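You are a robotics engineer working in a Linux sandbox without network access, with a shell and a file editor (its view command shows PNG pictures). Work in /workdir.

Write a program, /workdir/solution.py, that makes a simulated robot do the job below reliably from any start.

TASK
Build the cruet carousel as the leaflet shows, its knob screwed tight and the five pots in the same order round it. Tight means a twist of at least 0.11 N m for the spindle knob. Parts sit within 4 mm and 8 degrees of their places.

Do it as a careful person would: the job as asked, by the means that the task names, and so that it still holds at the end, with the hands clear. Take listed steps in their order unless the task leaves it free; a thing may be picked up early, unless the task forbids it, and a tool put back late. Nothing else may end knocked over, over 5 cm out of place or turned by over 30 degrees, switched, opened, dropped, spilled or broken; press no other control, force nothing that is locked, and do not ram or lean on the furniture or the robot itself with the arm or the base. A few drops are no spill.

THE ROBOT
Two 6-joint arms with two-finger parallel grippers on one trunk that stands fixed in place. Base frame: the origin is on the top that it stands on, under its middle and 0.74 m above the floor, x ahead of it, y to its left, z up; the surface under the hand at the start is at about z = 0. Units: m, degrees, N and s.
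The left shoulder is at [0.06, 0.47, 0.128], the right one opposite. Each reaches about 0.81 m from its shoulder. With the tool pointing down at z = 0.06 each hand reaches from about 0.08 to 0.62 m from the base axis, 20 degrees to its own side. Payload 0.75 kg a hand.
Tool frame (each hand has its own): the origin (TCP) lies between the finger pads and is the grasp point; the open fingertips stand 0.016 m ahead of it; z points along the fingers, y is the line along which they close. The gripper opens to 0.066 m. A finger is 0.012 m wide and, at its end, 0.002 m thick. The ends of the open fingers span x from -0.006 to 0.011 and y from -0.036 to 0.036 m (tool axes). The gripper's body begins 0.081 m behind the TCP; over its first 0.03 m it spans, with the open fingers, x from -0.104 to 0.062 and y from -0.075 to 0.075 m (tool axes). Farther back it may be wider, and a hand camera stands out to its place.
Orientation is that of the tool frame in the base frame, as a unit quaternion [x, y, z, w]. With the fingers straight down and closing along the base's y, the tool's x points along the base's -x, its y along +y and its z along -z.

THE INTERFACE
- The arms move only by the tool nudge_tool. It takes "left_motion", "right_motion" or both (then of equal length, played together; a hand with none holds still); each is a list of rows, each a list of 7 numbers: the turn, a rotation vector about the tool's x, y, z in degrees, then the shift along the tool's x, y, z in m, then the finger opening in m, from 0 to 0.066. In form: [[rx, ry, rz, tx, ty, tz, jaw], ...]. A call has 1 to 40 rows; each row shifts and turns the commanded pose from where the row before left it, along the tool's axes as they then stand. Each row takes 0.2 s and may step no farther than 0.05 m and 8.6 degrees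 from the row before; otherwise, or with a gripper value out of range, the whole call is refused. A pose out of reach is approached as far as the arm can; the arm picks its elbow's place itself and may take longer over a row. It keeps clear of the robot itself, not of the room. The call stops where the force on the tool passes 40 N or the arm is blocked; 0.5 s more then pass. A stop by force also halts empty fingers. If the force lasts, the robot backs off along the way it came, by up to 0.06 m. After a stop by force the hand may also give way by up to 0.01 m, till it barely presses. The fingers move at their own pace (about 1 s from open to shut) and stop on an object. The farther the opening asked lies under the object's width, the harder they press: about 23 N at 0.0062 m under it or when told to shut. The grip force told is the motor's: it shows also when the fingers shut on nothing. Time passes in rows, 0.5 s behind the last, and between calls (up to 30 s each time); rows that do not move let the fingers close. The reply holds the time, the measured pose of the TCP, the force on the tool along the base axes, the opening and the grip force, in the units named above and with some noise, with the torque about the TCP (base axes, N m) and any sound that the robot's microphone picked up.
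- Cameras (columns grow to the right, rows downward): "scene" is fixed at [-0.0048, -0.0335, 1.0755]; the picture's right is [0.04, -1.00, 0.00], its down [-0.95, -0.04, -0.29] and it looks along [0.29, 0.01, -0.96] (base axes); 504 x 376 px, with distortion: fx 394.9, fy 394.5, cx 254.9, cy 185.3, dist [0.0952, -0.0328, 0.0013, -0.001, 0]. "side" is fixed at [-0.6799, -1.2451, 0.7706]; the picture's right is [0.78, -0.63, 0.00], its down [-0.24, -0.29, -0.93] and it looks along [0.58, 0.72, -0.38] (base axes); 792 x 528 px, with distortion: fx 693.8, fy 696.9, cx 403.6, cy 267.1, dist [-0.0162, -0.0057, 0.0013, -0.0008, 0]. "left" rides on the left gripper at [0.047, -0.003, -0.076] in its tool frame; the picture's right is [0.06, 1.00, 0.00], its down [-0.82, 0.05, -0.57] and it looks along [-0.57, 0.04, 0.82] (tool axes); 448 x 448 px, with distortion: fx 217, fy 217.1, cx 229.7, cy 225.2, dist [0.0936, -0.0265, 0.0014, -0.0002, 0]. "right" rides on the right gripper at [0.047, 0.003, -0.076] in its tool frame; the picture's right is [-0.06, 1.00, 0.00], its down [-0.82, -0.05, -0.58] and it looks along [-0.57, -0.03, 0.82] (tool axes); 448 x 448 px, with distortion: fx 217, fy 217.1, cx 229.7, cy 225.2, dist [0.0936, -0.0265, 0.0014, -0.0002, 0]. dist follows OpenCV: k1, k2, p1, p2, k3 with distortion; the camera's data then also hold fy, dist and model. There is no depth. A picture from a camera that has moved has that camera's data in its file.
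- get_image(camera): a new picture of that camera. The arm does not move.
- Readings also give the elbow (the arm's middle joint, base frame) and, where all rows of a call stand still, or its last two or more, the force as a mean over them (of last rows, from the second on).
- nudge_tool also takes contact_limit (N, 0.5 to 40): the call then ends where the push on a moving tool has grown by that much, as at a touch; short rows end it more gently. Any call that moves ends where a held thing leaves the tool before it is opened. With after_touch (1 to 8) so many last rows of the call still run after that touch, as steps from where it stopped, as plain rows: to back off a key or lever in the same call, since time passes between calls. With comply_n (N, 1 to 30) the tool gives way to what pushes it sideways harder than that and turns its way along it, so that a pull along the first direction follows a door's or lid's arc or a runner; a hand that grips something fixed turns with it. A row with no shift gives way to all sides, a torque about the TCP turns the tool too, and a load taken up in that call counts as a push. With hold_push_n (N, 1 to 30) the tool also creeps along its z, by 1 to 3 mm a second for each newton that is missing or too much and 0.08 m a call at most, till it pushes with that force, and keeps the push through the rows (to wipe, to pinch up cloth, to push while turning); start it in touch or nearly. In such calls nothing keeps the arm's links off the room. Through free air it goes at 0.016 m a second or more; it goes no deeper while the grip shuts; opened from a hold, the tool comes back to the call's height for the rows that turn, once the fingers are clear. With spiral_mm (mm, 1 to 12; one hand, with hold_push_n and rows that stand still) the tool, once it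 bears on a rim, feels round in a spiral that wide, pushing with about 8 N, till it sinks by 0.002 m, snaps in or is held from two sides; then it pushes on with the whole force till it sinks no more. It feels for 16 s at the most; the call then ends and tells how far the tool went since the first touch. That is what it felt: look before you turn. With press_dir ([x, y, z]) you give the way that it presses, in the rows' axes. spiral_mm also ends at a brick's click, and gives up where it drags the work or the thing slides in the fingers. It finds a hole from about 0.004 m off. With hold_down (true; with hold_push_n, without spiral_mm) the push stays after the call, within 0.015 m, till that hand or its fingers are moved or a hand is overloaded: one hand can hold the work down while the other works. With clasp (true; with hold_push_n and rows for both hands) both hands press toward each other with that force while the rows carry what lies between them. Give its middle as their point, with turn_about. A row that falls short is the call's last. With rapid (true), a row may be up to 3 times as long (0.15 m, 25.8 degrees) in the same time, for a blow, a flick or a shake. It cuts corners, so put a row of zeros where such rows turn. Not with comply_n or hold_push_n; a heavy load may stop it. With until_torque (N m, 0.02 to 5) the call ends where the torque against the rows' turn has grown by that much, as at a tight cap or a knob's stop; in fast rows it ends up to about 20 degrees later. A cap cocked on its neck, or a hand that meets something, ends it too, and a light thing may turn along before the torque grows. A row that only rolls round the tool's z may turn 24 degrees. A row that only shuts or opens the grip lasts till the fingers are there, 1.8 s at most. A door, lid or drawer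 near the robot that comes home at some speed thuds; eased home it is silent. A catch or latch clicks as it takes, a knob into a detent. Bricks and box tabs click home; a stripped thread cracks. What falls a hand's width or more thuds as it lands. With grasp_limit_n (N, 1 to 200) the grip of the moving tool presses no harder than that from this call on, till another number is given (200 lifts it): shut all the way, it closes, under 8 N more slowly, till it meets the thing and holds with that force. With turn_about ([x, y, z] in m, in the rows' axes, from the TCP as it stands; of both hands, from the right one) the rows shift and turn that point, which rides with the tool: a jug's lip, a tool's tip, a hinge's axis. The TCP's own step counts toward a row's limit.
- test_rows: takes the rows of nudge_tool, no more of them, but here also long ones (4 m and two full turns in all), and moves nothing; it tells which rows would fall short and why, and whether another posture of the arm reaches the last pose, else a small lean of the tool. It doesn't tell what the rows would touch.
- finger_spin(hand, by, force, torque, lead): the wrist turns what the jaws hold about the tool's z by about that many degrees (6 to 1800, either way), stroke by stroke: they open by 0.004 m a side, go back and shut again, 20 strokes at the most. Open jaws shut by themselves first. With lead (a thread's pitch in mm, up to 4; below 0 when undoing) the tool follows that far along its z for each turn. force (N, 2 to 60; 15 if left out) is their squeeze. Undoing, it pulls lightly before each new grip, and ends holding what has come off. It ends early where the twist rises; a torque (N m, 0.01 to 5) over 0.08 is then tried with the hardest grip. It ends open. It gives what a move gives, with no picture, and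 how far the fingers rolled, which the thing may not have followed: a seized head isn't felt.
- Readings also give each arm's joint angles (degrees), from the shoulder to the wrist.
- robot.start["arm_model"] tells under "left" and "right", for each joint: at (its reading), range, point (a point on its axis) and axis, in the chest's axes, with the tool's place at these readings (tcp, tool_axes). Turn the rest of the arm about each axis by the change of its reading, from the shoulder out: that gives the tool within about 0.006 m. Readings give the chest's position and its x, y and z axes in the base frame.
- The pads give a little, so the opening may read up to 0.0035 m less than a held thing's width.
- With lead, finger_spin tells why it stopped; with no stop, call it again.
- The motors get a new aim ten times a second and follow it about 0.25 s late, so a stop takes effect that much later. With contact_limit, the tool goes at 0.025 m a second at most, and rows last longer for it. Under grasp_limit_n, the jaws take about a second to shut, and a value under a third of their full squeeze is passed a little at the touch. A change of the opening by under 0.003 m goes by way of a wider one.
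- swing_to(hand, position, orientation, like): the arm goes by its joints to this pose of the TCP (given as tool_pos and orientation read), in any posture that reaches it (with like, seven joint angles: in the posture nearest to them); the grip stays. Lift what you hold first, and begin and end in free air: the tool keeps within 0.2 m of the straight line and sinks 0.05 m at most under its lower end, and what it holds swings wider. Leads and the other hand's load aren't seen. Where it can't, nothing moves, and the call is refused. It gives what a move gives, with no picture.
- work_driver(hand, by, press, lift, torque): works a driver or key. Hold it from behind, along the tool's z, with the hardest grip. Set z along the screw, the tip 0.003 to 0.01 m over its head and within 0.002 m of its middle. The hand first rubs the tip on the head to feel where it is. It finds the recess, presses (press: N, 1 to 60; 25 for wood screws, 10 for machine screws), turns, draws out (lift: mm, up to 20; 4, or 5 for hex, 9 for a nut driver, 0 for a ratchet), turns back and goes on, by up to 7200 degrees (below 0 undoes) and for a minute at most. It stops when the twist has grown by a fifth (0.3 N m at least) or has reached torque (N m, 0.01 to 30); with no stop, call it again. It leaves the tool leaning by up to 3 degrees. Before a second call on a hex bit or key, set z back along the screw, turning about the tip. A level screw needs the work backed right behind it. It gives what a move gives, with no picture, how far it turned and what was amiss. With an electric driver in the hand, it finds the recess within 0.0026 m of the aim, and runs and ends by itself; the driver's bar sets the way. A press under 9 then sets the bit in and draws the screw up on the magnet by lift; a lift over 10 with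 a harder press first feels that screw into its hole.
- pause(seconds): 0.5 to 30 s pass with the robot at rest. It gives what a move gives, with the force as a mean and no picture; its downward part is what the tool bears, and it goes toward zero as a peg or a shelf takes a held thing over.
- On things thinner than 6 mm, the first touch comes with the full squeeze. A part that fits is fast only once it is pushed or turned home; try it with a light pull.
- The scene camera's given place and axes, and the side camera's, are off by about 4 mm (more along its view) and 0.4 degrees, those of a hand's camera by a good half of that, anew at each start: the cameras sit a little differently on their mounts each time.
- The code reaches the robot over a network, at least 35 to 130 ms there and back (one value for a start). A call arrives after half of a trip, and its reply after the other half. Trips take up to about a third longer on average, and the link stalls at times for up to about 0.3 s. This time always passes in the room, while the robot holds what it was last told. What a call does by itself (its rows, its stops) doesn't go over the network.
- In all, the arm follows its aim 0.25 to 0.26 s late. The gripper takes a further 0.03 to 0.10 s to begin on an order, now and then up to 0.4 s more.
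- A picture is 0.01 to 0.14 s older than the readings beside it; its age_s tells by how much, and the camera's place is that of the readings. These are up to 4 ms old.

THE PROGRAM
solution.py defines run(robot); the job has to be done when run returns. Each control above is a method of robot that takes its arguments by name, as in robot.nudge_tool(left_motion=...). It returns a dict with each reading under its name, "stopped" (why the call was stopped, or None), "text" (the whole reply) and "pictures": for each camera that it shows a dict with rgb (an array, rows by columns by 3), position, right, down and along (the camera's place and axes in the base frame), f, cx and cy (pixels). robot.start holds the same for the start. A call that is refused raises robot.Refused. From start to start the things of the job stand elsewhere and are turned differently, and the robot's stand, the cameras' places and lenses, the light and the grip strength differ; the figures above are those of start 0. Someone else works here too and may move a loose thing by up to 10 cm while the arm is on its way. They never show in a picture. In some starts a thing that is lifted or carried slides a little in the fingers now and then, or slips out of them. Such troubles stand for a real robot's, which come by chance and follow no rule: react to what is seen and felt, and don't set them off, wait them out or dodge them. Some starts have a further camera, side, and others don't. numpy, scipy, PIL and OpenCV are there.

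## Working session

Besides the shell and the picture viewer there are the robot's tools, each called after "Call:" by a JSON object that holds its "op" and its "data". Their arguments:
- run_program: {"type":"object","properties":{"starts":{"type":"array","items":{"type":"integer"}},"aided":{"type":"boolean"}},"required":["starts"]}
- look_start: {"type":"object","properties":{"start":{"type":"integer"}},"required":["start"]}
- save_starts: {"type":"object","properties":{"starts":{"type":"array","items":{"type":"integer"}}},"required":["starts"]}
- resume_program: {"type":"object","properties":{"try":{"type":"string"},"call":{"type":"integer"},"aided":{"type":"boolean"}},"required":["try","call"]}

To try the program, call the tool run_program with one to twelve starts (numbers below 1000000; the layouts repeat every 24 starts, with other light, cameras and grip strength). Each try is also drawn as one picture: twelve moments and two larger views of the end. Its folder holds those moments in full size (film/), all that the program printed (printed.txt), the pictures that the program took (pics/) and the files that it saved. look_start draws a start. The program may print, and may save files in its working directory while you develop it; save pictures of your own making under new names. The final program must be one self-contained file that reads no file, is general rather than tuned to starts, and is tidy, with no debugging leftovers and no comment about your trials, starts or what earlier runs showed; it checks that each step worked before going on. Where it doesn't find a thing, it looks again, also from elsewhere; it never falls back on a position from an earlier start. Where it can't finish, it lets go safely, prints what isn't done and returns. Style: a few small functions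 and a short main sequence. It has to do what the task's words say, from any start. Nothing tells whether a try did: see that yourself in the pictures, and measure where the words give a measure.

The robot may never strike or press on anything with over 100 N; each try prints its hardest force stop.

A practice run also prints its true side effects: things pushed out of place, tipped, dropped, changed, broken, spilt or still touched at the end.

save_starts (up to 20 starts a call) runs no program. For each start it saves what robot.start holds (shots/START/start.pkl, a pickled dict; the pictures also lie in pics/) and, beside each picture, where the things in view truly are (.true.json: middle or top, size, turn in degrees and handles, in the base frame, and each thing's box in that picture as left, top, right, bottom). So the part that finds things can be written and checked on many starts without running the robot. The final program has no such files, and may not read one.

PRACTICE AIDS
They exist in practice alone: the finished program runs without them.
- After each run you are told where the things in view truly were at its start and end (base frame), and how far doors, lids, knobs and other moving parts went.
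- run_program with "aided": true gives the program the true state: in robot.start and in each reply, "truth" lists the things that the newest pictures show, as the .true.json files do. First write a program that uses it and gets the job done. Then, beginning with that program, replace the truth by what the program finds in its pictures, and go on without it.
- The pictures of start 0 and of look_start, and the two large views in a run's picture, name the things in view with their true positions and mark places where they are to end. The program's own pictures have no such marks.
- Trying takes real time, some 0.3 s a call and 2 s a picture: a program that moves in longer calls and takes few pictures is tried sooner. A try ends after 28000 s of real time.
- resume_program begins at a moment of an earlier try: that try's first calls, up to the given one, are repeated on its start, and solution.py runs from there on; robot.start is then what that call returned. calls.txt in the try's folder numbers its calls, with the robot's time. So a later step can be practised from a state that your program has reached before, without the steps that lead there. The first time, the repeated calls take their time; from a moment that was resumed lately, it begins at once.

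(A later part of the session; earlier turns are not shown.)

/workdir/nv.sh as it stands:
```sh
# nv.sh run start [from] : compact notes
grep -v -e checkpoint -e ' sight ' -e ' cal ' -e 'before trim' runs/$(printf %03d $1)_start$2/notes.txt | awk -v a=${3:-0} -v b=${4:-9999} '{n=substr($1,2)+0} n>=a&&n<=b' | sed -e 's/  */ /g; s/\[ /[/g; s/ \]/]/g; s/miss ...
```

Call:
{"op": "run_program", "data": {"starts": [198,176,177,178,179,180,181,182,183,184,185,186]}}

```text
start 198: the program ran to its end; ended at 684 s after 352 calls; force stops 0; side effects: none; picture: runs/033_start198/film.png
truly, at the start (base frame, m): cruet stand base middle [0.288, -0.025, 0.051], turned -87.0 degrees; roller middle [0.343, 0.456, 0.012], turned 38.0 degrees; roller middle [0.101, 0.027, 0.012], turned -71.0 degrees; roller middle [0.455, 0.086, 0.012], turned -131.0 degrees; roller middle [0.413, 0.435, 0.012], turned -176.0 degrees; roller middle [0.177, 0.195, 0.017], turned 112.0 degrees; roller middle [0.028, 0.196, 0.012], turned 43.0 degrees; cruet platter middle [0.361, -0.325, 0.028], turned -90.0 degrees; soy cruet middle [0.661, 0.257, 0.043], turned -174.0 degrees; vinegar cruet middle [0.391, 0.329, 0.048], turned 8.0 degrees; salt shaker middle [0.537, 0.278, 0.032], turned -5.0 degrees; pepper shaker middle [0.249, 0.292, 0.037], turned -136.0 degrees; chilli pot middle [0.428, 0.16, 0.028], turned 118.0 degrees; chilli pot lid middle [0.091, -0.265, 0.014], turned 26.0 degrees; spindle knob middle [0.203, -0.366, 0.019], turned -17.0 degrees; roller tray middle [0.321, 0.245, 0.013], turned -90.0 degrees
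truly, at the end (base frame, m): cruet stand base middle [0.285, -0.023, 0.051], turned -93.0 degrees; roller middle [0.287, 0.05, 0.032], turned 87.0 degrees; roller middle [0.282, -0.097, 0.032], turned -93.0 degrees; roller middle [0.347, -0.063, 0.032], turned 147.0 degrees; roller middle [0.35, 0.01, 0.032], turned -153.0 degrees; roller middle [0.219, -0.058, 0.032], turned 27.0 degrees; cruet platter middle [0.285, -0.024, 0.067], turned -61.0 degrees; soy cruet middle [0.254, -0.09, 0.093], turned 113.0 degrees; vinegar cruet middle [0.34, -0.076, 0.093], turned -16.0 degrees; salt shaker middle [0.211, -0.015, 0.082], turned 164.0 degrees; pepper shaker middle [0.27, 0.049, 0.082], turned -66.0 degrees; chilli pot middle [0.35, 0.012, 0.073], turned -167.0 degrees; chilli pot lid middle [0.35, 0.013, 0.103], turned -7.0 degrees; spindle knob middle [0.285, -0.023, 0.105], turned 17.0 degrees; platter tray middle [0.321, -0.325, 0.006], turned -90.0 degrees
The carousel is built.

start 176: the program ran to its end; ended at 734 s after 408 calls; force stops 0; side effects: none; picture: runs/033_start176/film.png
truly, at the start (base frame, m): cruet stand base middle [0.198, 0.007, 0.051], turned 82.0 degrees; roller middle [0.303, 0.23, 0.017], turned -78.0 degrees; roller middle [0.092, 0.156, 0.012], turned -95.0 degrees; roller middle [0.43, -0.059, 0.012], turned -10.0 degrees; roller middle [0.077, 0.213, 0.012], turned -125.0 degrees; roller middle [0.254, 0.477, 0.012], turned 41.0 degrees; roller middle [0.191, 0.273, 0.017], turned -169.0 degrees; cruet platter middle [0.361, -0.275, 0.028], turned -90.0 degrees; soy cruet middle [0.25, 0.408, 0.048], turned 78.0 degrees; vinegar cruet middle [0.392, 0.086, 0.043], turned 132.0 degrees; salt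 shaker middle [0.364, 0.371, 0.037], turned 38.0 degrees; pepper shaker middle [0.541, 0.307, 0.032], turned -30.0 degrees; chilli pot middle [0.369, 0.202, 0.028], turned -104.0 degrees; chilli pot lid middle [0.08, -0.325, 0.014], turned 82.0 degrees; spindle knob middle [0.184, -0.273, 0.019], turned 6.0 degrees; roller tray middle [0.321, 0.295, 0.013], turned -90.0 degrees
truly, at the end (base frame, m): cruet stand base middle [0.268, 0.01, 0.051], turned 82.0 degrees; roller middle [0.258, -0.062, 0.032], turned 82.0 degrees; roller middle [0.211, 0.056, 0.032], turned 142.0 degrees; roller middle [0.326, -0.035, 0.032], turned -38.0 degrees; roller middle [0.278, 0.083, 0.032], turned 82.0 degrees; roller middle [0.337, 0.039, 0.032], turned -158.0 degrees; cruet platter middle [0.268, 0.011, 0.067], turned -52.0 degrees; soy cruet middle [0.248, -0.059, 0.093], turned 20.0 degrees; vinegar cruet middle [0.33, -0.029, 0.093], turned 64.0 degrees; salt shaker middle [0.195, 0.009, 0.082], turned -128.0 degrees; pepper shaker middle [0.244, 0.08, 0.082], turned 66.0 degrees; chilli pot middle [0.327, 0.056, 0.073], turned -5.0 degrees; chilli pot lid middle [0.327, 0.056, 0.103], turned -84.0 degrees; spindle knob middle [0.268, 0.01, 0.105], turned 71.0 degrees
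The carousel is built.

start 177: the program ran to its end; ended at 655 s after 356 calls; force stops 0; side effects: none; picture: runs/033_start177/film.png
truly, at the start (base frame, m): cruet stand base middle [0.238, 0.033, 0.051], turned 92.0 degrees; roller middle [0.534, 0.385, 0.012], turned -103.0 degrees; roller middle [0.377, 0.313, 0.017], turned -103.0 degrees; roller middle [0.269, 0.49, 0.012], turned 6.0 degrees; roller middle [0.226, 0.351, 0.017], turned -63.0 degrees; roller middle [0.028, 0.181, 0.012], turned 140.0 degrees; roller middle [0.366, 0.189, 0.017], turned -48.0 degrees; cruet platter middle [0.361, -0.275, 0.028], turned -90.0 degrees; soy cruet middle [0.325, 0.381, 0.048], turned 137.0 degrees; vinegar cruet middle [0.38, 0.489, 0.043], turned -15.0 degrees; salt shaker middle [0.431, 0.389, 0.037], turned 4.0 degrees; pepper shaker middle [0.583, 0.279, 0.032], turned -39.0 degrees; chilli pot middle [0.391, -0.031, 0.023], turned -56.0 degrees; chilli pot lid middle [0.047, -0.185, 0.014], turned 5.0 degrees; spindle knob middle [0.263, -0.113, 0.014], turned 30.0 degrees; roller tray middle [0.321, 0.295, 0.013], turned -90.0 degrees
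truly, at the end (base frame, m): cruet stand base middle [0.238, 0.033, 0.051], turned 92.0 degrees; roller middle [0.304, -0.001, 0.032], turned 152.0 degrees; roller middle [0.3, 0.073, 0.032], turned 32.0 degrees; roller middle [0.236, 0.108, 0.032], turned 92.0 degrees; roller middle [0.173, 0.068, 0.032], turned 152.0 degrees; roller middle [0.176, -0.006, 0.032], turned 32.0 degrees; roller middle [0.241, -0.04, 0.032], turned -89.0 degrees; cruet platter middle [0.238, 0.034, 0.067], turned -31.0 degrees; soy cruet middle [0.246, -0.038, 0.093], turned 51.0 degrees; vinegar cruet middle [0.311, 0.017, 0.093], turned -43.0 degrees; salt shaker middle [0.17, 0.004, 0.082], turned -153.0 degrees; pepper shaker middle [0.188, 0.09, 0.082], turned 47.0 degrees; chilli pot middle [0.275, 0.098, 0.073], turned -130.0 degrees; chilli pot lid middle [0.274, 0.098, 0.103], turned 6.0 degrees; spindle knob middle [0.238, 0.033, 0.105], turned 25.0 degrees
The carousel is built.

start 178: the program ran to its end; ended at 886 s after 443 calls; force stops 0; side effects: none; picture: runs/033_start178/film.png
truly, at the start (base frame, m): cruet stand base middle [0.308, 0.01, 0.051], turned -90.0 degrees; roller middle [0.172, 0.259, 0.017], turned 135.0 degrees; roller middle [0.373, 0.485, 0.012], turned -46.0 degrees; roller middle [0.16, 0.015, 0.012], turned 90.0 degrees; roller middle [0.467, 0.421, 0.017], turned 115.0 degrees; roller middle [0.446, 0.095, 0.012], turned -44.0 degrees; roller middle [0.432, 0.315, 0.017], turned 48.0 degrees; cruet platter middle [0.333, -0.31, 0.028], turned -88.0 degrees; soy cruet middle [0.639, 0.255, 0.043], turned -162.0 degrees; vinegar cruet middle [0.345, 0.314, 0.048], turned -85.0 degrees; salt shaker middle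 [0.353, 0.192, 0.037], turned -29.0 degrees; pepper shaker middle [0.103, 0.171, 0.032], turned 179.0 degrees; chilli pot middle [0.085, 0.338, 0.023], turned -134.0 degrees; chilli pot lid middle [0.184, -0.281, 0.019], turned 91.0 degrees; spindle knob middle [0.119, -0.123, 0.014], turned -42.0 degrees; roller tray middle [0.321, 0.295, 0.013], turned -90.0 degrees
truly, at the end (base frame, m): cruet stand base middle [0.308, 0.01, 0.051], turned -90.0 degrees; roller middle [0.308, -0.064, 0.032], turned -90.0 degrees; roller middle [0.308, 0.084, 0.032], turned 91.0 degrees; roller middle [0.372, -0.026, 0.032], turned -30.0 degrees; roller middle [0.244, 0.047, 0.032], turned -30.0 degrees; roller middle [0.123, 0.033, 0.012], turned -92.0 degrees; roller middle [0.372, 0.048, 0.032], turned 31.0 degrees; cruet platter middle [0.333, -0.31, 0.028], turned -88.0 degrees; soy cruet middle [0.639, 0.255, 0.043], turned -162.0 degrees; vinegar cruet middle [0.346, 0.314, 0.048], turned -85.0 degrees; salt shaker middle [0.354, 0.193, 0.037], turned -29.0 degrees; pepper shaker middle [0.103, 0.171, 0.032], turned 179.0 degrees; chilli pot middle [0.085, 0.338, 0.023], turned -134.0 degrees; chilli pot lid middle [0.184, -0.281, 0.019], turned 91.0 degrees; spindle knob middle [0.119, -0.123, 0.014], turned -42.0 degrees; roller tray middle [0.322, 0.295, 0.013], turned -90.0 degrees
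Giving up: the roller does not go to its place as it is held. Not done: roller, platter, knob, vinegar, soy, pepper, salt, chilli, lid.

start 179: the program ran to its end; ended at 795 s after 428 calls; force stops 0; side effects: none; picture: runs/033_start179/film.png
truly, at the start (base frame, m): cruet stand base middle [0.329, 0.019, 0.051], turned -9.0 degrees; roller middle [0.203, 0.416, 0.017], turned -118.0 degrees; roller middle [0.541, 0.355, 0.012], turned -66.0 degrees; roller middle [0.432, 0.323, 0.017], turned -170.0 degrees; roller middle [0.533, 0.275, 0.012], turned 61.0 degrees; roller middle [0.079, 0.327, 0.012], turned 118.0 degrees; roller middle [0.113, 0.278, 0.012], turned 175.0 degrees; cruet platter middle [0.361, -0.275, 0.028], turned -90.0 degrees; soy cruet middle [0.458, 0.46, 0.043], turned 143.0 degrees; vinegar cruet middle [0.263, 0.339, 0.048], turned -16.0 degrees; salt shaker middle [0.426, 0.374, 0.037], turned 2.0 degrees; pepper shaker middle [0.35, 0.384, 0.037], turned 52.0 degrees; chilli pot middle [0.339, 0.213, 0.028], turned -142.0 degrees; chilli pot lid middle [0.134, -0.286, 0.016], turned 123.0 degrees; spindle knob middle [0.104, -0.041, 0.014], turned 145.0 degrees; platter tray middle [0.321, -0.275, 0.006], turned -90.0 degrees
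truly, at the end (base frame, m): cruet stand base middle [0.33, 0.021, 0.051], turned -7.0 degrees; roller middle [0.257, 0.03, 0.032], turned -7.0 degrees; roller middle [0.404, 0.012, 0.032], turned -7.0 degrees; roller middle [0.358, -0.047, 0.032], turned -68.0 degrees; roller middle [0.285, -0.038, 0.032], turned -127.0 degrees; roller middle [0.375, 0.08, 0.032], turned -128.0 degrees; roller middle [0.301, 0.089, 0.032], turned -67.0 degrees; cruet platter middle [0.33, 0.021, 0.067], turned -41.0 degrees; soy cruet middle [0.323, -0.052, 0.093], turned 87.0 degrees; vinegar cruet middle [0.399, -0.007, 0.093], turned 24.0 degrees; salt shaker middle [0.257, 0.005, 0.082], turned -159.0 degrees; pepper shaker middle [0.292, 0.085, 0.082], turned 153.0 degrees; chilli pot middle [0.379, 0.076, 0.073], turned -41.0 degrees; chilli pot lid middle [0.378, 0.076, 0.103], turned -156.0 degrees; spindle knob middle [0.33, 0.021, 0.105], turned 154.0 degrees
The carousel is built.

start 180: the program ran to its end; ended at 748 s after 399 calls; force stops 0; side effects: none; picture: runs/033_start180/film.png
truly, at the start (base frame, m): cruet stand base middle [0.354, 0.037, 0.051], turned -89.0 degrees; roller middle [0.574, 0.52, 0.012], turned 103.0 degrees; roller middle [0.344, 0.461, 0.017], turned -113.0 degrees; roller middle [0.364, 0.232, 0.017], turned -179.0 degrees; roller middle [0.41, 0.301, 0.017], turned -133.0 degrees; roller middle [0.081, 0.202, 0.012], turned 3.0 degrees; roller middle [0.461, 0.185, 0.012], turned 105.0 degrees; cruet platter middle [0.411, -0.225, 0.028], turned -90.0 degrees; soy cruet middle [0.644, 0.458, 0.043], turned -53.0 degrees; vinegar cruet middle [0.605, 0.379, 0.043], turned 111.0 degrees; salt shaker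 middle [0.487, 0.302, 0.037], turned -95.0 degrees; pepper shaker middle [0.329, 0.382, 0.037], turned -34.0 degrees; chilli pot middle [0.153, 0.177, 0.023], turned -62.0 degrees; chilli pot lid middle [0.062, -0.226, 0.014], turned -101.0 degrees; spindle knob middle [0.138, -0.133, 0.014], turned 43.0 degrees; roller tray middle [0.371, 0.345, 0.013], turned -90.0 degrees
truly, at the end (base frame, m): cruet stand base middle [0.352, 0.032, 0.051], turned -85.0 degrees; roller middle [0.419, 0.001, 0.032], turned 155.0 degrees; roller middle [0.286, 0.064, 0.032], turned -26.0 degrees; roller middle [0.359, -0.041, 0.032], turned 95.0 degrees; roller middle [0.292, -0.01, 0.032], turned 35.0 degrees; roller middle [0.346, 0.105, 0.032], turned 95.0 degrees; roller middle [0.413, 0.075, 0.032], turned 34.0 degrees; cruet platter middle [0.353, 0.032, 0.067], turned -48.0 degrees; soy cruet middle [0.338, -0.039, 0.093], turned 0.0 degrees; vinegar cruet middle [0.418, -0.003, 0.093], turned 78.0 degrees; salt shaker middle [0.279, 0.025, 0.082], turned 88.0 degrees; pepper shaker middle [0.323, 0.101, 0.082], turned 110.0 degrees; chilli pot middle [0.408, 0.081, 0.073], turned 72.0 degrees; chilli pot lid middle [0.408, 0.081, 0.103], turned -74.0 degrees; spindle knob middle [0.352, 0.032, 0.105], turned 93.0 degrees; roller tray middle [0.371, 0.345, 0.013], turned -90.0 degrees
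The carousel is built.

start 181: the program ran to its end; ended at 776 s after 387 calls; force stops 0; side effects: none; picture: runs/033_start181/film.png
truly, at the start (base frame, m): cruet stand base middle [0.35, 0.015, 0.051], turned -103.0 degrees; roller middle [0.345, 0.508, 0.012], turned 47.0 degrees; roller middle [0.087, 0.04, 0.012], turned 78.0 degrees; roller middle [0.24, 0.38, 0.017], turned -171.0 degrees; roller middle [0.459, 0.469, 0.012], turned -68.0 degrees; roller middle [0.391, 0.188, 0.017], turned 44.0 degrees; roller middle [0.122, 0.211, 0.012], turned -76.0 degrees; cruet platter middle [0.334, -0.301, 0.028], turned 106.0 degrees; soy cruet middle [0.555, 0.449, 0.043], turned -141.0 degrees; vinegar cruet middle [0.329, 0.204, 0.048], turned 101.0 degrees; salt shaker middle [0.079, 0.12, 0.032], turned -21.0 degrees; pepper shaker middle [0.311, 0.37, 0.037], turned 145.0 degrees; chilli pot middle [0.362, 0.289, 0.028], turned 142.0 degrees; chilli pot lid middle [0.097, -0.135, 0.014], turned 13.0 degrees; spindle knob middle [0.119, -0.052, 0.014], turned 163.0 degrees; roller tray middle [0.321, 0.295, 0.013], turned -90.0 degrees
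truly, at the end (base frame, m): cruet stand base middle [0.266, 0.005, 0.051], turned -103.0 degrees; roller middle [0.283, 0.077, 0.032], turned -104.0 degrees; roller middle [0.319, -0.045, 0.032], turned -44.0 degrees; roller middle [0.248, -0.067, 0.032], turned 77.0 degrees; roller middle [0.336, 0.026, 0.032], turned 17.0 degrees; roller middle [0.194, -0.016, 0.032], turned -163.0 degrees; roller middle [0.212, 0.056, 0.032], turned 136.0 degrees; cruet platter middle [0.266, 0.005, 0.067], turned 134.0 degrees; soy cruet middle [0.212, -0.046, 0.093], turned 79.0 degrees; vinegar cruet middle [0.298, -0.06, 0.093], turned 85.0 degrees; salt shaker middle [0.2, 0.038, 0.082], turned -141.0 degrees; pepper shaker middle [0.279, 0.078, 0.082], turned -133.0 degrees; chilli pot middle [0.34, 0.016, 0.073], turned 178.0 degrees; chilli pot lid middle [0.339, 0.015, 0.103], turned -40.0 degrees; spindle knob middle [0.266, 0.005, 0.105], turned -155.0 degrees
The carousel is built.

start 182: the program ran to its end; ended at 764 s after 400 calls; force stops 0; side effects: none; picture: runs/033_start182/film.png
truly, at the start (base frame, m): cruet stand base middle [0.308, 0.01, 0.051], turned -90.0 degrees; roller middle [0.296, 0.121, 0.012], turned -135.0 degrees; roller middle [0.109, 0.131, 0.012], turned -71.0 degrees; roller middle [0.271, 0.335, 0.017], turned 155.0 degrees; roller middle [0.51, 0.468, 0.012], turned -120.0 degrees; roller middle [0.337, 0.174, 0.017], turned -71.0 degrees; roller middle [0.121, 0.012, 0.012], turned 160.0 degrees; cruet platter middle [0.361, -0.275, 0.028], turned -90.0 degrees; soy cruet middle [0.207, 0.362, 0.048], turned 17.0 degrees; vinegar cruet middle [0.556, 0.336, 0.043], turned -84.0 degrees; salt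 shaker middle [0.121, 0.208, 0.032], turned 31.0 degrees; pepper shaker middle [0.383, 0.384, 0.037], turned -174.0 degrees; chilli pot middle [0.226, 0.276, 0.028], turned -26.0 degrees; chilli pot lid middle [0.102, -0.296, 0.014], turned -38.0 degrees; spindle knob middle [0.091, -0.188, 0.014], turned 118.0 degrees; platter tray middle [0.321, -0.275, 0.006], turned -90.0 degrees
truly, at the end (base frame, m): cruet stand base middle [0.305, 0.012, 0.051], turned -92.0 degrees; roller middle [0.302, -0.061, 0.032], turned -92.0 degrees; roller middle [0.308, 0.085, 0.032], turned -92.0 degrees; roller middle [0.37, 0.046, 0.032], turned -152.0 degrees; roller middle [0.367, -0.027, 0.032], turned 148.0 degrees; cruet platter middle [0.305, 0.011, 0.067], turned -50.0 degrees; soy cruet middle [0.288, -0.061, 0.093], turned 18.0 degrees; vinegar cruet middle [0.367, -0.028, 0.093], turned -120.0 degrees; salt shaker middle [0.231, 0.007, 0.082], turned -88.0 degrees; pepper shaker middle [0.277, 0.081, 0.082], turned -69.0 degrees; chilli pot middle [0.363, 0.059, 0.073], turned 116.0 degrees; chilli pot lid middle [0.363, 0.059, 0.103], turned 51.0 degrees; spindle knob middle [0.305, 0.012, 0.105], turned 95.0 degrees
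The carousel is built.

start 183: the program ran to its end; ended at 760 s after 439 calls; force stops 0; side effects: none; picture: runs/033_start183/film.png
truly, at the start (base frame, m): cruet stand base middle [0.343, 0.029, 0.051], turned -87.0 degrees; roller middle [0.026, 0.207, 0.012], turned 116.0 degrees; roller middle [0.169, -0.053, 0.012], turned -176.0 degrees; roller middle [0.379, 0.395, 0.017], turned 10.0 degrees; roller middle [0.181, 0.344, 0.017], turned -140.0 degrees; roller middle [0.309, 0.476, 0.012], turned -8.0 degrees; roller middle [0.366, 0.222, 0.017], turned -41.0 degrees; cruet platter middle [0.351, -0.238, 0.028], turned -89.0 degrees; soy cruet middle [0.278, 0.459, 0.043], turned 95.0 degrees; vinegar cruet middle [0.266, 0.338, 0.048], turned 120.0 degrees; salt shaker middle [0.397, 0.507, 0.032], turned 35.0 degrees; pepper shaker middle [0.074, 0.338, 0.032], turned -178.0 degrees; chilli pot middle [0.345, 0.322, 0.028], turned -82.0 degrees; chilli pot lid middle [0.147, 0.014, 0.014], turned 133.0 degrees; spindle knob middle [0.178, -0.216, 0.019], turned 167.0 degrees; roller tray middle [0.321, 0.295, 0.013], turned -90.0 degrees
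truly, at the end (base frame, m): cruet stand base middle [0.342, 0.028, 0.051], turned -89.0 degrees; roller middle [0.279, -0.011, 0.032], turned 31.0 degrees; roller middle [0.343, -0.047, 0.032], turned 91.0 degrees; roller middle [0.407, -0.008, 0.032], turned 151.0 degrees; roller middle [0.34, 0.102, 0.032], turned -89.0 degrees; roller middle [0.405, 0.066, 0.032], turned 31.0 degrees; cruet platter middle [0.342, 0.027, 0.067], turned -49.0 degrees; soy cruet middle [0.327, -0.046, 0.093], turned -63.0 degrees; vinegar cruet middle [0.406, -0.01, 0.093], turned 117.0 degrees; salt shaker middle [0.268, 0.021, 0.082], turned -152.0 degrees; pepper shaker middle [0.313, 0.095, 0.082], turned 26.0 degrees; chilli pot middle [0.398, 0.075, 0.073], turned 9.0 degrees; chilli pot lid middle [0.399, 0.074, 0.103], turned -133.0 degrees; spindle knob middle [0.342, 0.028, 0.105], turned -175.0 degrees
The carousel is built.

start 184: the program ran to its end; ended at 1328 s after 698 calls; force stops 0; side effects: none; picture: runs/033_start184/film.png
truly, at the start (base frame, m): cruet stand base middle [0.356, 0.004, 0.051], turned 6.0 degrees; roller middle [0.191, 0.487, 0.012], turned 26.0 degrees; roller middle [0.005, 0.334, 0.012], turned -110.0 degrees; roller middle [0.083, 0.208, 0.012], turned 14.0 degrees; roller middle [0.547, 0.303, 0.012], turned 168.0 degrees; roller middle [0.098, 0.081, 0.012], turned -143.0 degrees; roller middle [0.324, 0.205, 0.017], turned -82.0 degrees; cruet platter middle [0.361, -0.275, 0.028], turned -90.0 degrees; soy cruet middle [0.436, 0.379, 0.048], turned -90.0 degrees; vinegar cruet middle [0.398, 0.29, 0.048], turned -164.0 degrees; salt shaker middle [0.509, 0.441, 0.032], turned -110.0 degrees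; pepper shaker middle [0.326, 0.283, 0.037], turned 179.0 degrees; chilli pot middle [0.129, -0.033, 0.023], turned -72.0 degrees; chilli pot lid middle [0.072, -0.172, 0.014], turned 141.0 degrees; spindle knob middle [-0.013, -0.244, 0.014], turned -85.0 degrees; roller tray middle [0.321, 0.295, 0.013], turned -90.0 degrees
truly, at the end (base frame, m): cruet stand base middle [0.358, 0.009, 0.051], turned 9.0 degrees; roller middle [0.311, 0.067, 0.032], turned -51.0 degrees; roller middle [0.432, 0.021, 0.032], turned -172.0 degrees; roller middle [0.405, -0.048, 0.032], turned -52.0 degrees; roller middle [0.385, 0.077, 0.032], turned 69.0 degrees; roller middle [0.332, -0.06, 0.032], turned 69.0 degrees; cruet platter middle [0.358, 0.009, 0.067], turned -156.0 degrees; soy cruet middle [0.387, -0.059, 0.093], turned -122.0 degrees; vinegar cruet middle [0.431, 0.017, 0.093], turned -176.0 degrees; salt shaker middle [0.303, -0.04, 0.082], turned 137.0 degrees; pepper shaker middle [0.294, 0.047, 0.082], turned 21.0 degrees; chilli pot middle [0.373, 0.082, 0.073], turned 95.0 degrees; chilli pot lid middle [0.372, 0.082, 0.103], turned -72.0 degrees; spindle knob middle [0.358, 0.009, 0.105], turned -131.0 degrees
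The carousel is built.

start 185: the program ran to its end; ended at 677 s after 377 calls; force stops 0; side effects: none; picture: runs/033_start185/film.png
truly, at the start (base frame, m): cruet stand base middle [0.337, -0.015, 0.051], turned -90.0 degrees; roller middle [0.385, 0.347, 0.017], turned -16.0 degrees; roller middle [0.484, 0.041, 0.012], turned 67.0 degrees; roller middle [0.168, 0.064, 0.012], turned -66.0 degrees; roller middle [0.248, 0.187, 0.017], turned -83.0 degrees; roller middle [0.365, 0.18, 0.017], turned 59.0 degrees; roller middle [0.344, 0.244, 0.017], turned -117.0 degrees; cruet platter middle [0.38, -0.282, 0.028], turned -71.0 degrees; soy cruet middle [0.239, 0.478, 0.043], turned -22.0 degrees; vinegar cruet middle [0.485, 0.379, 0.048], turned 121.0 degrees; salt shaker middle [0.605, 0.271, 0.032], turned 13.0 degrees; pepper shaker middle [0.64, 0.43, 0.032], turned -49.0 degrees; chilli pot middle [0.406, 0.286, 0.028], turned 13.0 degrees; chilli pot lid middle [0.121, -0.128, 0.014], turned 85.0 degrees; spindle knob middle [0.503, -0.045, 0.014], turned -75.0 degrees; roller tray middle [0.371, 0.295, 0.013], turned -90.0 degrees
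truly, at the end (base frame, m): cruet stand base middle [0.336, -0.021, 0.051], turned -93.0 degrees; roller middle [0.34, 0.053, 0.032], turned -93.0 degrees; roller middle [0.332, -0.095, 0.032], turned 87.0 degrees; roller middle [0.398, -0.061, 0.032], turned 147.0 degrees; roller middle [0.27, -0.055, 0.032], turned -153.0 degrees; roller middle [0.402, 0.013, 0.032], turned -153.0 degrees; roller middle [0.275, 0.019, 0.032], turned 147.0 degrees; cruet platter middle [0.336, -0.021, 0.067], turned -48.0 degrees; soy cruet middle [0.322, -0.093, 0.093], turned 11.0 degrees; vinegar cruet middle [0.402, -0.057, 0.093], turned 65.0 degrees; salt shaker middle [0.262, -0.028, 0.082], turned -115.0 degrees; pepper shaker middle [0.306, 0.047, 0.082], turned 30.0 degrees; chilli pot middle [0.39, 0.028, 0.073], turned 110.0 degrees; chilli pot lid middle [0.39, 0.028, 0.103], turned -169.0 degrees; spindle knob middle [0.336, -0.021, 0.105], turned -76.0 degrees
The carousel is built.

start 186: the program ran to its end; ended at 755 s after 398 calls; force stops 0; side effects: none; picture: runs/033_start186/film.png
truly, at the start (base frame, m): cruet stand base middle [0.23, 0.024, 0.051], turned -8.0 degrees; roller middle [0.612, 0.267, 0.012], turned -91.0 degrees; roller middle [0.057, 0.242, 0.012], turned 43.0 degrees; roller middle [0.468, 0.386, 0.017], turned 179.0 degrees; roller middle [0.311, 0.373, 0.017], turned 159.0 degrees; roller middle [0.362, 0.313, 0.017], turned 119.0 degrees; roller middle [0.245, 0.331, 0.017], turned 9.0 degrees; cruet platter middle [0.34, -0.269, 0.028], turned -90.0 degrees; soy cruet middle [0.348, 0.214, 0.048], turned 174.0 degrees; vinegar cruet middle [0.43, 0.085, 0.043], turned -23.0 degrees; salt shaker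 middle [0.449, 0.491, 0.032], turned -105.0 degrees; pepper shaker middle [0.422, 0.19, 0.037], turned 158.0 degrees; chilli pot middle [0.123, 0.203, 0.023], turned -66.0 degrees; chilli pot lid middle [0.16, -0.302, 0.019], turned 37.0 degrees; spindle knob middle [0.377, -0.055, 0.014], turned -140.0 degrees; platter tray middle [0.3, -0.27, 0.006], turned -90.0 degrees
truly, at the end (base frame, m): cruet stand base middle [0.228, 0.022, 0.051], turned -10.0 degrees; roller middle [0.254, -0.048, 0.032], turned 110.0 degrees; roller middle [0.155, 0.034, 0.032], turned -10.0 degrees; roller middle [0.275, 0.079, 0.032], turned -130.0 degrees; roller middle [0.182, -0.035, 0.032], turned -130.0 degrees; cruet platter middle [0.228, 0.021, 0.067], turned -46.0 degrees; soy cruet middle [0.214, -0.05, 0.093], turned 101.0 degrees; vinegar cruet middle [0.293, -0.014, 0.093], turned -65.0 degrees; salt shaker middle [0.154, 0.01, 0.082], turned 71.0 degrees; pepper shaker middle [0.196, 0.088, 0.082], turned -24.0 degrees; chilli pot middle [0.281, 0.072, 0.073], turned 22.0 degrees; chilli pot lid middle [0.281, 0.071, 0.103], turned 93.0 degrees; spindle knob middle [0.228, 0.022, 0.105], turned 2.0 degrees
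The carousel is built.
```

```bash
cd /workdir; grep -c TROUBLE runs/033_*/notes.txt | tr '\n' ' '; echo; sh nv.sh 33 178 130 300 | cut -c1-110; echo; grep TROUBLE runs/033_start178/notes.txt | cut -d' ' -f2- | sort | uniq -c
```

```text
runs/033_start176/notes.txt:3 runs/033_start177/notes.txt:1 runs/033_start178/notes.txt:31 runs/033_start179/notes.txt:4 runs/033_start180/notes.txt:2 runs/033_start181/notes.txt:3 runs/033_start182/notes.txt:0 runs/033_start183/notes.txt:1 runs/033_start184/notes.txt:12 runs/033_start185/notes.txt:0 runs/033_start186/notes.txt:1 runs/033_start198/notes.txt:1 
#134 pick error [-0.07 -0.32 0.67][3.16 3.04 -2.21]
#135 width 0.0226
#137 held roller 0.5888 [-0. 0.05 -1.44][0.29 0.56 1.81]
#137 refit base 0.9067 343 [-0.26 0.11 0.32][0.96 -0.57 0.03]
#141 hover error [-0.48 -0.9 0.55][2.66 0.57 0.26]
#142 put error [-0.69 -0.79 -0.04][-1.31 -1.36 7.84]
#143 put again [-0.77 -0.5 -0.12][-1.1 -1.23 7.53]
#145 held roller 0.3335 [0. -0.14 0.81][-3.44 0.46 5.78]
#145 refit base 0.8986 365 [-0.16 0.06 0.][-0.01 -0.18 0.16]
#149 hover error [-0.56 -0.48 0.72][1.51 -0.09 -1.02]
#150 put error [-0.65 -0.3 0.04][-2.72 -1.74 2.04]
#154 refit base 0.7442 344 [-0.17 0.12 -0.02][-0.06 0.16 0.33]
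#154 seated roller 0.157 [0.26 -0.26 29.19][-0.23 1.58 -0.05] 29.2
#154 TROUBLE the roller does not sit in its place
#156 choice pepper left -0.1499 0.046 0.2261 False
#158 choice roller left 11.39 0.011 48.33 False
#161 TROUBLE the roller is not where it was
#164 choice roller left 17.12 0.011 51.4 False
#166 pick change [0. 0.01 -4.09][-1.56 1.13 0.]
#169 pick error [0.28 -0.49 0.01][2.63 -0.11 0.22]
#170 width 0.0109
#172 held roller 0.3828 [0.63 0. 1.4][-0.23 0.93 7.6]
#176 hover error [0.26 -0.51 0.35][0.14 0.18 -2.52]
#177 put error [0.09 -0.47 0.37][1.79 -0.77 -3.16]
#182 choice roller right 3.441 0.024 0.07214 True
#184 pick change [0.07 0.04 -2.05][-0.26 -0.31 0.13]
#186 pick error [-0.07 -0.07 -0.13][-0.08 -0.99 -1.46]
#187 width 0.0228
#189 held roller 0.4898 [-0.01 -1.65 -0.94][-1.48 0.27 1.49]
#189 refit base 0.7946 297 [-0.24 0.14 -0.22][-0.34 1.31 0.2]
#193 hover error [-0.22 0.23 -0.02][-0.28 0.43 -1.81]
#194 put error [-0.13 0.07 -0.07][0.04 -0.08 -0.8]
#198 refit base 0.5904 376 [0.8 0.4 0.67][-0.36 -0.9 0.19]
#198 seated roller 0.5475 [-4.13 -0.11 1.12][-0.85 0.3 -0.15] 4.279
#201 choice roller left 3.141 0.024 0.05691 True
#203 pick change [-0.03 0.03 -1.1][0.58 -1.01 -0.32]
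#206 pick error [-0.04 -0.25 0.26][0.86 1.68 -0.05]
#207 width 0.0225
#209 held roller 0.6078 [-0.01 1.13 -0.57][0.22 -0.45 0.93]
#209 refit base 0.7632 266 [-1.12 -1.03 -0.11][-1.61 1.54 -0.37]
#212 hover error [-0.23 -0.61 0.47][0.08 0.7 2.29]
#213 put error [-0.11 -0.34 0.14][0.83 -0.7 -0.24]
#217 refit base 0.7045 308 [-0.12 -0.31 -0.22][0.9 -0.67 -0.17]
#217 seated roller 0.547 [2.28 -3.71 1.28][0.59 0.46 -0.03] 4.538
#219 choice roller left 5.468 0.011 0.004603 False
#221 pick change [0.04 0.02 1.11][0.16 0.24 0.02]
#224 pick error [0.02 -0.08 0.07][-0.58 1.3 -0.62]
#225 width 0.0109
#227 held roller 0.2885 [-0.74 -0.01 1.31][0.06 0.54 5.27]
#229 hover error [0.41 -0.64 0.12][0.5 -0.55 -5.71]
#230 put error [0.31 -0.46 0.47][2.85 -1.76 -3.94]
#235 refit base 0.7406 424 [0.04 0.01 -0.25][1.9 -0.69 -0.81]
#235 choice roller right 3.089 0.024 0.5569 True
#237 pick change [0.06 0.04 1.3][0.14 -0.6 0.24]
#239 pick error [-0.36 -0.06 0.44][-0.53 -1.36 -0.85]
#240 width 0.0227
#242 held roller 0.4622 [-0.02 2.67 0.01][-3.63 -0.08 5.07]
#242 refit base 0.7893 299 [-0.21 0.5 -0.22][-0.57 0.08 -0.34]
#244 hover error [0.11 -0.04 0.24][-0.08 -0.7 0.29]
#245 put error [0.03 0.29 0.16][-1.83 1.17 -2.17]
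#249 refit base 0.7325 314 [0. -0.15 0.02][-0.15 -0.12 0.15]
#249 seated roller 0.5802 [2.33 4.27 1.38][-0.43 -0.03 -0.22] 5.056
#252 choice roller left 3.208 0.024 0.03927 True
#254 pick change [0.02 0.02 -1.71][-0.59 0.11 0.09]
#257 pick error [-0.64 -0.19 0.23][-0.37 1.2 -0.81]
#258 width 0.0224
#260 held roller 0.5532 [-0.01 1.2 -0.29][0.43 -0.26 0.84]
#260 refit base 0.8103 290 [0.19 0.3 0.27][-1.35 -0.45 0.08]
#262 hover error [0.11 -0.21 0.68][0.55 -0.62 0.53]
#263 put error [0.05 -0.15 0.64][0.31 -0.97 0.59]
#267 refit base 0.6217 378 [0.37 -0.24 0.07][0.29 0.28 -0.26]
#267 seated roller 0.5251 [4.14 0.1 1.14][-0.16 -0.34 -0.02] 4.294
#270 refit base 0.6453 499 [-0.05 0.02 -0.33][0.68 0.57 -0.42]
#272 refit base 0.6872 553 [0. -0.1 -0.05][0.2 0.01 0.06]
#272 choice roller right 4.156 0.024 23.99 True
#274 pick change [0.01 -0.02 0.23][4.88 2.62 1.36]
#276 pick error [0.31 0.4 0.08][-1.33 1.23 0.44]
#277 width 0.0198
#279 TROUBLE the grip on the roller did not take
#283 refit base 0.6177 565 [-0. -0.01 -0.][0.5 0.12 -0.15]
#283 choice roller right 3.822 0.024 24.08 True
#285 TROUBLE the roller is not where it was
#289 sweep right [0.26 -0.06 0.02] 604 
#291 sweep right [0.38 -0.36 0.01] 548 
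#293 sweep right [0.1 -0.22 0.] 501 
#295 TROUBLE the roller is not where it was
#299 sweep right [0.2 -0.07 0.] 590 

      1 TROUBLE no grip on the roller is free
      3 TROUBLE the grip on the roller did not take
      1 TROUBLE the roller does not go down into its place
     20 TROUBLE the roller does not go to its place as it is held
      1 TROUBLE the roller does not sit in its place
      5 TROUBLE the roller is not where it was
```

```bash
cd /workdir; sh nv.sh 33 184 | grep -e TROUBLE -e choice -e sweep| cut -c1-100
```

```text
#30 sweep left [0.35 0.41 0.] 593 
#32 sweep left [0.13 0.16 0.] 532 
#34 sweep left [0.34 0.01 0.02] 475 
#37 sweep right [0.33 -0.25 0.01] 415 
#39 sweep right [0.09 -0.21 0.] 355 
#41 sweep right [0.53 -0.37 0.] 305 
#43 sweep right [0.31 -0.4 0.] 277 
#45 sweep right [0.16 -0.37 0.] 246 
#47 sweep right [0.01 -0.27 0.] 231 
#50 sweep left [0.56 0.38 0.] 197 
#52 sweep left [0.63 0.39 0.] 165 
#54 sweep left [0.1 0.32 0.] 119 
#56 sweep left [0.4 0.19 0.] 97 
#58 sweep left [0.29 0.49 0.] 81 
#61 choice roller right 3.504 0.024 0.08208 True
#80 choice roller left 5.408 0.024 0.05011 True
#82 TROUBLE the roller is not where it was
#84 choice roller left 5.501 0.024 0.09598 True
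#101 choice roller left 5.76 0.024 0.09241 True
#113 TROUBLE the base is not where it was
#126 choice roller left 8.785 0.024 20.02 True
#143 choice roller left 8.549 0.024 9.948 True
#158 choice roller left 13.75 0.024 19.97 True
#175 choice roller left 7.251 0.011 0.09278 False
#191 choice roller right 3.494 0.024 0.2333 True
#216 TROUBLE the roller does not go down into its place
#229 choice roller right 3.478 0.024 0.009707 True
#249 TROUBLE the roller does not go down into its place
#262 choice roller right 4.6 0.024 10.1 True
#287 TROUBLE the roller does not go down into its place
#300 choice roller right 4.763 0.024 0.02084 True
#324 TROUBLE the roller does not go down into its place
#335 choice roller right 4.41 0.024 9.93 True
#362 TROUBLE the roller does not go down into its place
#372 TROUBLE the roller is not where it was
#376 sweep right [0.28 -0.01 0.02] 600 
#378 choice roller right 7.999 0.024 44.48 True
#400 TROUBLE the roller does not go down into its place
#413 choice roller right 3.879 0.024 0.3259 True
#442 TROUBLE the roller does not sit in its place
#444 choice roller right 11.4 0.011 48.31 False
#459 choice roller left 3.603 0.024 0.4071 True
#484 choice platter right 1.437 0.032 10 True
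#502 choice knob right 1.489 0.03 9.988 True
#583 choice vinegar left 1.467 0.046 10.06 True
#599 choice soy left 2.313 0.046 20.4 True
#615 choice pepper left -0.3794 0.046 0.1182 True
#630 choice salt left 0.4059 0.046 9.941 True
#636 TROUBLE the left arm was stopped: stopped in row 13 (left hand): the held thing left the tool; 
#640 TROUBLE the salt is not where it was
#642 choice salt left 0.4034 0.046 9.976 True
#660 choice chilli left -0.3074 0.046 0.02127 True
#677 choice lid left 3.602 0.015 19.96 True
```

```bash
cd /workdir; sh nv.sh 33 178 299 445 | cut -c1-110 | uniq -c | cut -c6-; echo; sh nv.sh 33 184 188 325 | cut -c1-100;  sh nv.sh 33 184 459 480 | cut -c1-100
```

```text
 1 #299 sweep right [0.2 -0.07 0.] 590 
 1 #301 sweep right [0.34 -0.36 0.01] 527 
 1 #303 sweep right [0.09 -0.24 0.] 483 
 1 #306 sweep left [0.24 0.26 0.] 419 
 1 #308 sweep left [0.53 0.34 0.] 362 
 1 #310 sweep left [0.36 0.43 0.] 331 
 1 #312 sweep left [0.09 0.2 0.] 297 
 1 #314 sweep left [0.37 0.05 0.02] 264 
 1 #314 TROUBLE no grip on the roller is free
 1 #317 refit base 0.6278 446 [-0.19 0.15 -0.15][-0.54 -0.06 -0.09]
 1 #317 TROUBLE the roller is not where it was
 1 #321 sweep right [0.27 -0.05 0.02] 595 
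 1 #323 sweep right [0.11 -0.21 0.] 534 
 1 #325 sweep right [0.41 -0.38 0.01] 482 
 1 #327 sweep right [0.27 -0.35 0.01] 446 
 1 #330 sweep left [0.32 0.2 0.] 388 
 1 #332 sweep left [0.52 0.43 0.] 342 
 1 #334 sweep left [0.32 0.41 0.] 296 
 1 #336 sweep left [0.09 0.21 0.] 247 
 1 #339 refit base 0.6426 554 [-0.1 0.05 0.19][0.33 0.16 -0.32]
 1 #339 TROUBLE the roller is not where it was
 1 #342 choice roller right 6.002 0.024 13.97 True
 1 #345 refit base 0.6423 520 [-0. -0.02 -0.04][-0.31 -0.09 0.01]
 1 #345 choice roller right 5.797 0.024 13.98 True
 1 #347 pick change [0.01 -0.01 -0.48][3.87 0.11 1.27]
 1 #349 pick error [0.31 -0.03 0.45][-1.09 0.84 -0.11]
 1 #350 width 0.0193
 1 #352 TROUBLE the grip on the roller did not take
 1 #354 refit base 0.6457 508 [-0.02 0.04 0.16][-0.26 -0.09 0.04]
 1 #357 choice roller right 10.25 0.024 24.02 True
 1 #363 choice roller right 4.719 0.024 24.02 True
 1 #368 refit base 0.6067 567 [0.05 -0.05 -0.09][0.59 0.12 -0.17]
 1 #368 choice roller right 4.239 0.024 24.08 True
 1 #370 pick change [0.01 -0.03 5.36][4.92 -0.58 0.]
 1 #372 pick error [-0.12 0.08 0.24][-2.41 0.04 -1.18]
 1 #373 width 0.0193
 1 #375 TROUBLE the grip on the roller did not take
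 1 #380 refit base 0.6124 565 [-0.02 -0.05 0.49][-0.38 -1.17 0.6]
 1 #380 choice roller left 4.73 0.024 24.2 True
 1 #382 pick change [-0.09 0.15 -2.9][4.2 3.17 0.4]
 1 #387 pick error [0.45 -0.87 -0.8][-5.06 -2.47 2.56]
 1 #388 width 0.0205
 1 #390 held roller 0.38 [0.22 -7.85 -0.59][-0.72 -0.31 -4.48]
 1 #390 refit base 0.6527 524 [0.14 0.06 -0.1][0.64 0.07 0.55]
 1 #394 hover error [0.19 -0.84 -0.69][-6.04 -2.08 1.21]
 1 #395 put error [0.13 -1.4 -0.55][-4.75 -1.93 10.34]
 1 #396 put again [0.11 -1.78 -0.42][-2.44 -0.66 7.74]
 1 #398 held roller 0.2957 [0.08 -0.23 -0.14][2.07 -0.63 -0.02]
 1 #398 refit base 0.6744 476 [0.27 0. -0.][-0.39 0.3 0.57]
 1 #402 hover error [0.34 -1.35 -0.59][-4.62 -0.83 -0.56]
 1 #403 put error [0.12 -1.71 -0.28][-3.1 -0.85 9.35]
 1 #404 put again [-0.14 -1.93 0.19][-1.72 -0.71 9.16]
 1 #406 held roller 0.2514 [-0.58 -6.94 0.96][1.72 0.32 -4.9]
 1 #406 refit base 0.6875 480 [0.27 -0.01 0.01][0.11 0.02 0.68]
 1 #410 hover error [0.75 -0.73 -0.32][-3.98 -0.16 -4.77]
 1 #411 put error [-0.07 -1.62 -0.08][-2.69 -1.17 14.35]
 1 #412 put again [-0.14 -1.86 0.29][1.49 1.34 8.66]
 1 #412 TROUBLE the roller does not go down into its place
 1 #416 held roller 0.365 [-0.39 -32.74 0.32][3.3 -0.05 -4.73]
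 1 #416 TROUBLE the roller does not go to its place as it is held
 1 #417 TROUBLE the roller does not go to its place as it is held
 1 #418 TROUBLE the roller does not go to its place as it is held
 1 #419 TROUBLE the roller does not go to its place as it is held
 1 #420 TROUBLE the roller does not go to its place as it is held
 1 #421 TROUBLE the roller does not go to its place as it is held
 1 #422 TROUBLE the roller does not go to its place as it is held
 1 #423 TROUBLE the roller does not go to its place as it is held
 1 #424 TROUBLE the roller does not go to its place as it is held
 1 #425 TROUBLE the roller does not go to its place as it is held
 1 #426 TROUBLE the roller does not go to its place as it is held
 1 #427 TROUBLE the roller does not go to its place as it is held
 1 #428 TROUBLE the roller does not go to its place as it is held
 1 #429 TROUBLE the roller does not go to its place as it is held
 1 #430 TROUBLE the roller does not go to its place as it is held
 1 #431 TROUBLE the roller does not go to its place as it is held
 1 #432 TROUBLE the roller does not go to its place as it is held
 1 #433 TROUBLE the roller does not go to its place as it is held
 1 #434 TROUBLE the roller does not go to its place as it is held
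 1 #435 TROUBLE the roller does not go to its place as it is held

#191 choice roller right 3.494 0.024 0.2333 True
#193 pick change [-0.04 0.03 0.39][0.44 -0.38 0.04]
#195 pick error [0.19 0.07 -0.05][-0.35 0.29 0.1]
#196 width 0.0229
#198 held roller 0.5041 [0. 0.21 -0.47][0.03 -0.02 2.62]
#198 refit base 0.7325 329 [-0.23 -0.18 -0.17][1.24 0.17 0.05]
#202 hover error [0.01 -0.16 -0.23][0.11 0.7 -0.16]
#203 put error [1.09 -0.77 -0.14][0.9 1.44 16.15]
#204 put again [1.39 -0.89 0.14][0.53 1.44 15.96]
#206 held roller 0.515 [0.01 0.03 0.83][-0.02 0.08 -7.37]
#206 refit base 0.7444 313 [-0.21 -0.15 -0.01][0.17 0.06 0.32]
#207 hover error [-0.13 -0. -0.04][0.29 -0.3 -1.79]
#208 put error [0.82 -0.89 0.01][1.03 0.33 20.14]
#209 put again [1.32 -1.03 0.][0.29 0.91 19.39]
#211 held roller 0.4502 [-0. 0.23 0.11][0.55 0.3 -1.55]
#211 refit base 0.7618 340 [-0.16 -0.09 0.01][0.01 0.31 0.54]
#214 hover error [-0.25 0.26 -0.12][-0.12 -0.43 -0.65]
#215 put error [0.75 -0.56 -0.03][0.95 0.12 17.89]
#216 put again [0.92 -0.69 -0.02][0.68 -0.08 17.47]
#216 TROUBLE the roller does not go down into its place
#219 held roller 0.4646 [-0. 0.19 0.][-0.84 -0.21 0.38]
#220 hover error [-0.03 -0.07 -0.38][-0.37 -0.65 -1.51]
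#221 put error [-0.09 0.1 -0.09][0.26 -0.51 -0.86]
#229 choice roller right 3.478 0.024 0.009707 True
#231 pick change [-0.04 -0.02 -1.43][-1.13 1.13 0.32]
#233 pick error [0.33 -0.04 -0.08][-0.1 1.05 0.49]
#234 width 0.0223
#236 held roller 0.4788 [0. -3.63 -1.63][-1.36 0.23 3.65]
#236 refit base 0.7778 306 [-0.2 -0.19 0.06][-0.15 -0.14 0.13]
#237 hover error [-0.13 -0.35 -0.06][-0.36 0.54 0.52]
#238 put error [1.19 -0.63 -0.3][-0.09 2.3 16.33]
#239 put again [1.62 -0.75 0.35][-0.53 1.99 16.26]
#241 held roller 0.3932 [-0.08 -0.2 1.22][-2.41 0.09 1.47]
#241 refit base 0.7934 363 [-0.19 -0.17 0.02][-0.05 0.04 0.22]
#242 hover error [-0.19 -0.03 -0.02][-0.55 -0.47 -0.76]
#243 put error [0.89 -0.37 -0.22][0.56 1.12 14.3]
#244 put again [0.98 -0.56 -0.17][0.28 1.09 13.97]
#246 held roller 0.4027 [-0.05 -7.62 0.36][3.13 0.46 -9.05]
#246 refit base 0.77 400 [-0.23 -0.17 -0.][0. 0.07 0.13]
#247 hover error [-0.13 -0.14 0.13][0.03 0.18 -0.71]
#248 put error [1.21 -0.53 0.31][0.49 1.03 20.31]
#249 put again [1.45 -0.8 0.18][0.33 0.9 19.88]
#249 TROUBLE the roller does not go down into its place
#252 held roller 0.4954 [-0.15 -3.46 0.7][-0.5 -0.34 -0.7]
#253 hover error [0.07 0.05 -0.25][-0.85 0.28 0.24]
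#254 put error [-0.04 0.01 -0.17][0.63 -0.33 -1.18]
#262 choice roller right 4.6 0.024 10.1 True
#264 pick change [0.21 0.07 2.17][0.08 0.21 -1.03]
#266 pick error [-0.17 -0.07 0.21][0.36 -0.17 -0.23]
#267 width 0.0227
#269 held roller 0.4379 [-0.17 -4.1 1.06][0.04 -0.21 1.8]
#269 refit base 0.7043 443 [-0.14 -0.14 0.04][-0.06 0.19 0.18]
#272 hover error [-0.02 -0.38 -0.15][0.81 -0.44 0.12]
#273 put error [1.71 -1.44 -0.08][3.03 3.6 19.57]
#274 put again [2. -1.48 -0.2][2.99 3.59 19.6]
#276 held roller 0.478 [0.25 -3.64 -0.66][-0.15 0.44 -3.2]
#276 refit base 0.6775 493 [-0.22 -0.17 -0.03][0.13 -0.05 0.52]
#280 hover error [0.11 0.08 -0.38][0.95 -0.35 0.12]
#281 put error [1. -0.64 0.27][-0.14 1.47 18.22]
#282 put again [1.22 -0.81 0.17][-0.3 1.35 18.04]
#284 held roller 0.4085 [-0.28 -6.29 0.76][2.06 0.1 -4.12]
#284 refit base 0.6359 541 [-0.19 -0.02 -0.01][-0.3 0.1 0.69]
#285 hover error [-0.11 -0.21 0.04][-0.43 0.51 -0.47]
#286 put error [1.41 -0.17 -0.15][0.58 0.82 19.64]
#287 put again [1.61 -0.51 -0.08][0.5 0.78 19.53]
#287 TROUBLE the roller does not go down into its place
#291 held roller 0.4558 [0.06 -0.97 -0.07][0.54 -0.14 -3.21]
#293 hover error [0.01 -0.01 0.17][-0.23 -0.04 -0.47]
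#294 put error [0.03 0.12 -0.13][0.38 -0.57 -0.99]
#300 refit base 0.7212 330 [0.47 0.23 -0.1][0.36 -0.88 -0.08]
#300 choice roller right 4.763 0.024 0.02084 True
#302 pick change [0.02 0.04 -1.95][2.43 0.23 0.69]
#304 pick error [-0.2 0.2 -0.37][0.2 -0.09 -0.37]
#305 width 0.0227
#307 held roller 0.4195 [-0. 1.79 0.97][-2.72 0.04 4.96]
#307 refit base 0.7459 307 [-0.03 -0.2 0.22][0.07 0.8 0.69]
#308 hover error [0.02 0.17 -0.11][-0.99 -0.14 0.45]
#309 put error [0.35 -0.35 0.04][-0.06 0.42 13.28]
#310 put again [0.6 -0.53 0.16][-0.11 0.33 13.17]
#312 held roller 0.4169 [-0.03 5.11 -0.56][-1.65 0.24 -5.13]
#312 refit base 0.7309 327 [-0.08 -0.03 -0.07][-0.18 -0.16 0.24]
#314 hover error [-0.16 0.07 0.09][-0.81 0.13 -0.27]
#315 put error [0.21 -0.29 0.04][-0.85 -1.17 15.51]
#316 put again [0.38 -0.48 0.07][-0.8 -1.2 14.97]
#318 held roller 0.3473 [0.06 0.01 0.52][1.26 -0.07 -3.59]
#318 refit base 0.6656 613 [-0.06 -0.07 0.1][-0. -0.34 0.28]
#322 hover error [-0.26 0.47 0.07][-1.14 -1.56 1.71]
#323 put error [0.54 -0.45 0.][0.57 -0.19 19.12]
#324 put again [0.78 -0.68 0.04][0.4 -0.23 18.81]
#324 TROUBLE the roller does not go down into its place
#459 choice roller left 3.603 0.024 0.4071 True
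#461 pick change [-0.04 0.06 -0.43][0.09 -0.71 0.34]
#463 pick error [-0.25 0.43 0.11][-0.38 0.65 -0.81]
#464 width 0.0225
#466 held roller 0.567 [-0. 0.93 0.14][0.34 0.01 0.59]
#466 refit base 0.7798 327 [0.31 0.37 0.05][-1.02 -0.19 -0.74]
#470 hover error [-0.26 0.06 0.25][1.13 -0.52 -2.16]
#471 put error [-0.35 -0.01 0.13][0.12 -0.78 -0.72]
#475 refit base 0.6154 364 [0.21 0.74 0.12][0.58 0.31 -0.25]
#475 seated roller 0.4574 [3.41 -1.53 -0.62][0.02 -0.73 -0.14] 3.786
#478 refit platter 0.926 622 [0.02 0.05 -0.][1.43 0.36 0.12]
#480 refit base 0.6308 558 [-0.01 0.08 -0.23][1.21 -0.02 -0.19]
#480 seated roller 0.402 [1.87 -0.76 1.69][-0.66 -1.71 0.05] 2.633
#480 seated roller 0.6238 [-1.31 -0.89 -2.13][-0.06 0.24 0.03] 2.65
#480 seated roller 0.4362 [2.55 -1.12 -0.18][0.49 -0.05 -0.12] 2.79
#480 seated roller 0.51 [2.01 1.6 2.4][-0.78 0.54 0.05] 3.516
#480 seated roller 0.5904 [0.22 -2.91 -2.39][0.38 -0.22 -0.03] 3.776
#480 seated roller 0.3689 [0.26 -1.03 15.42][-1.34 0.4 0.1] 15.45
```

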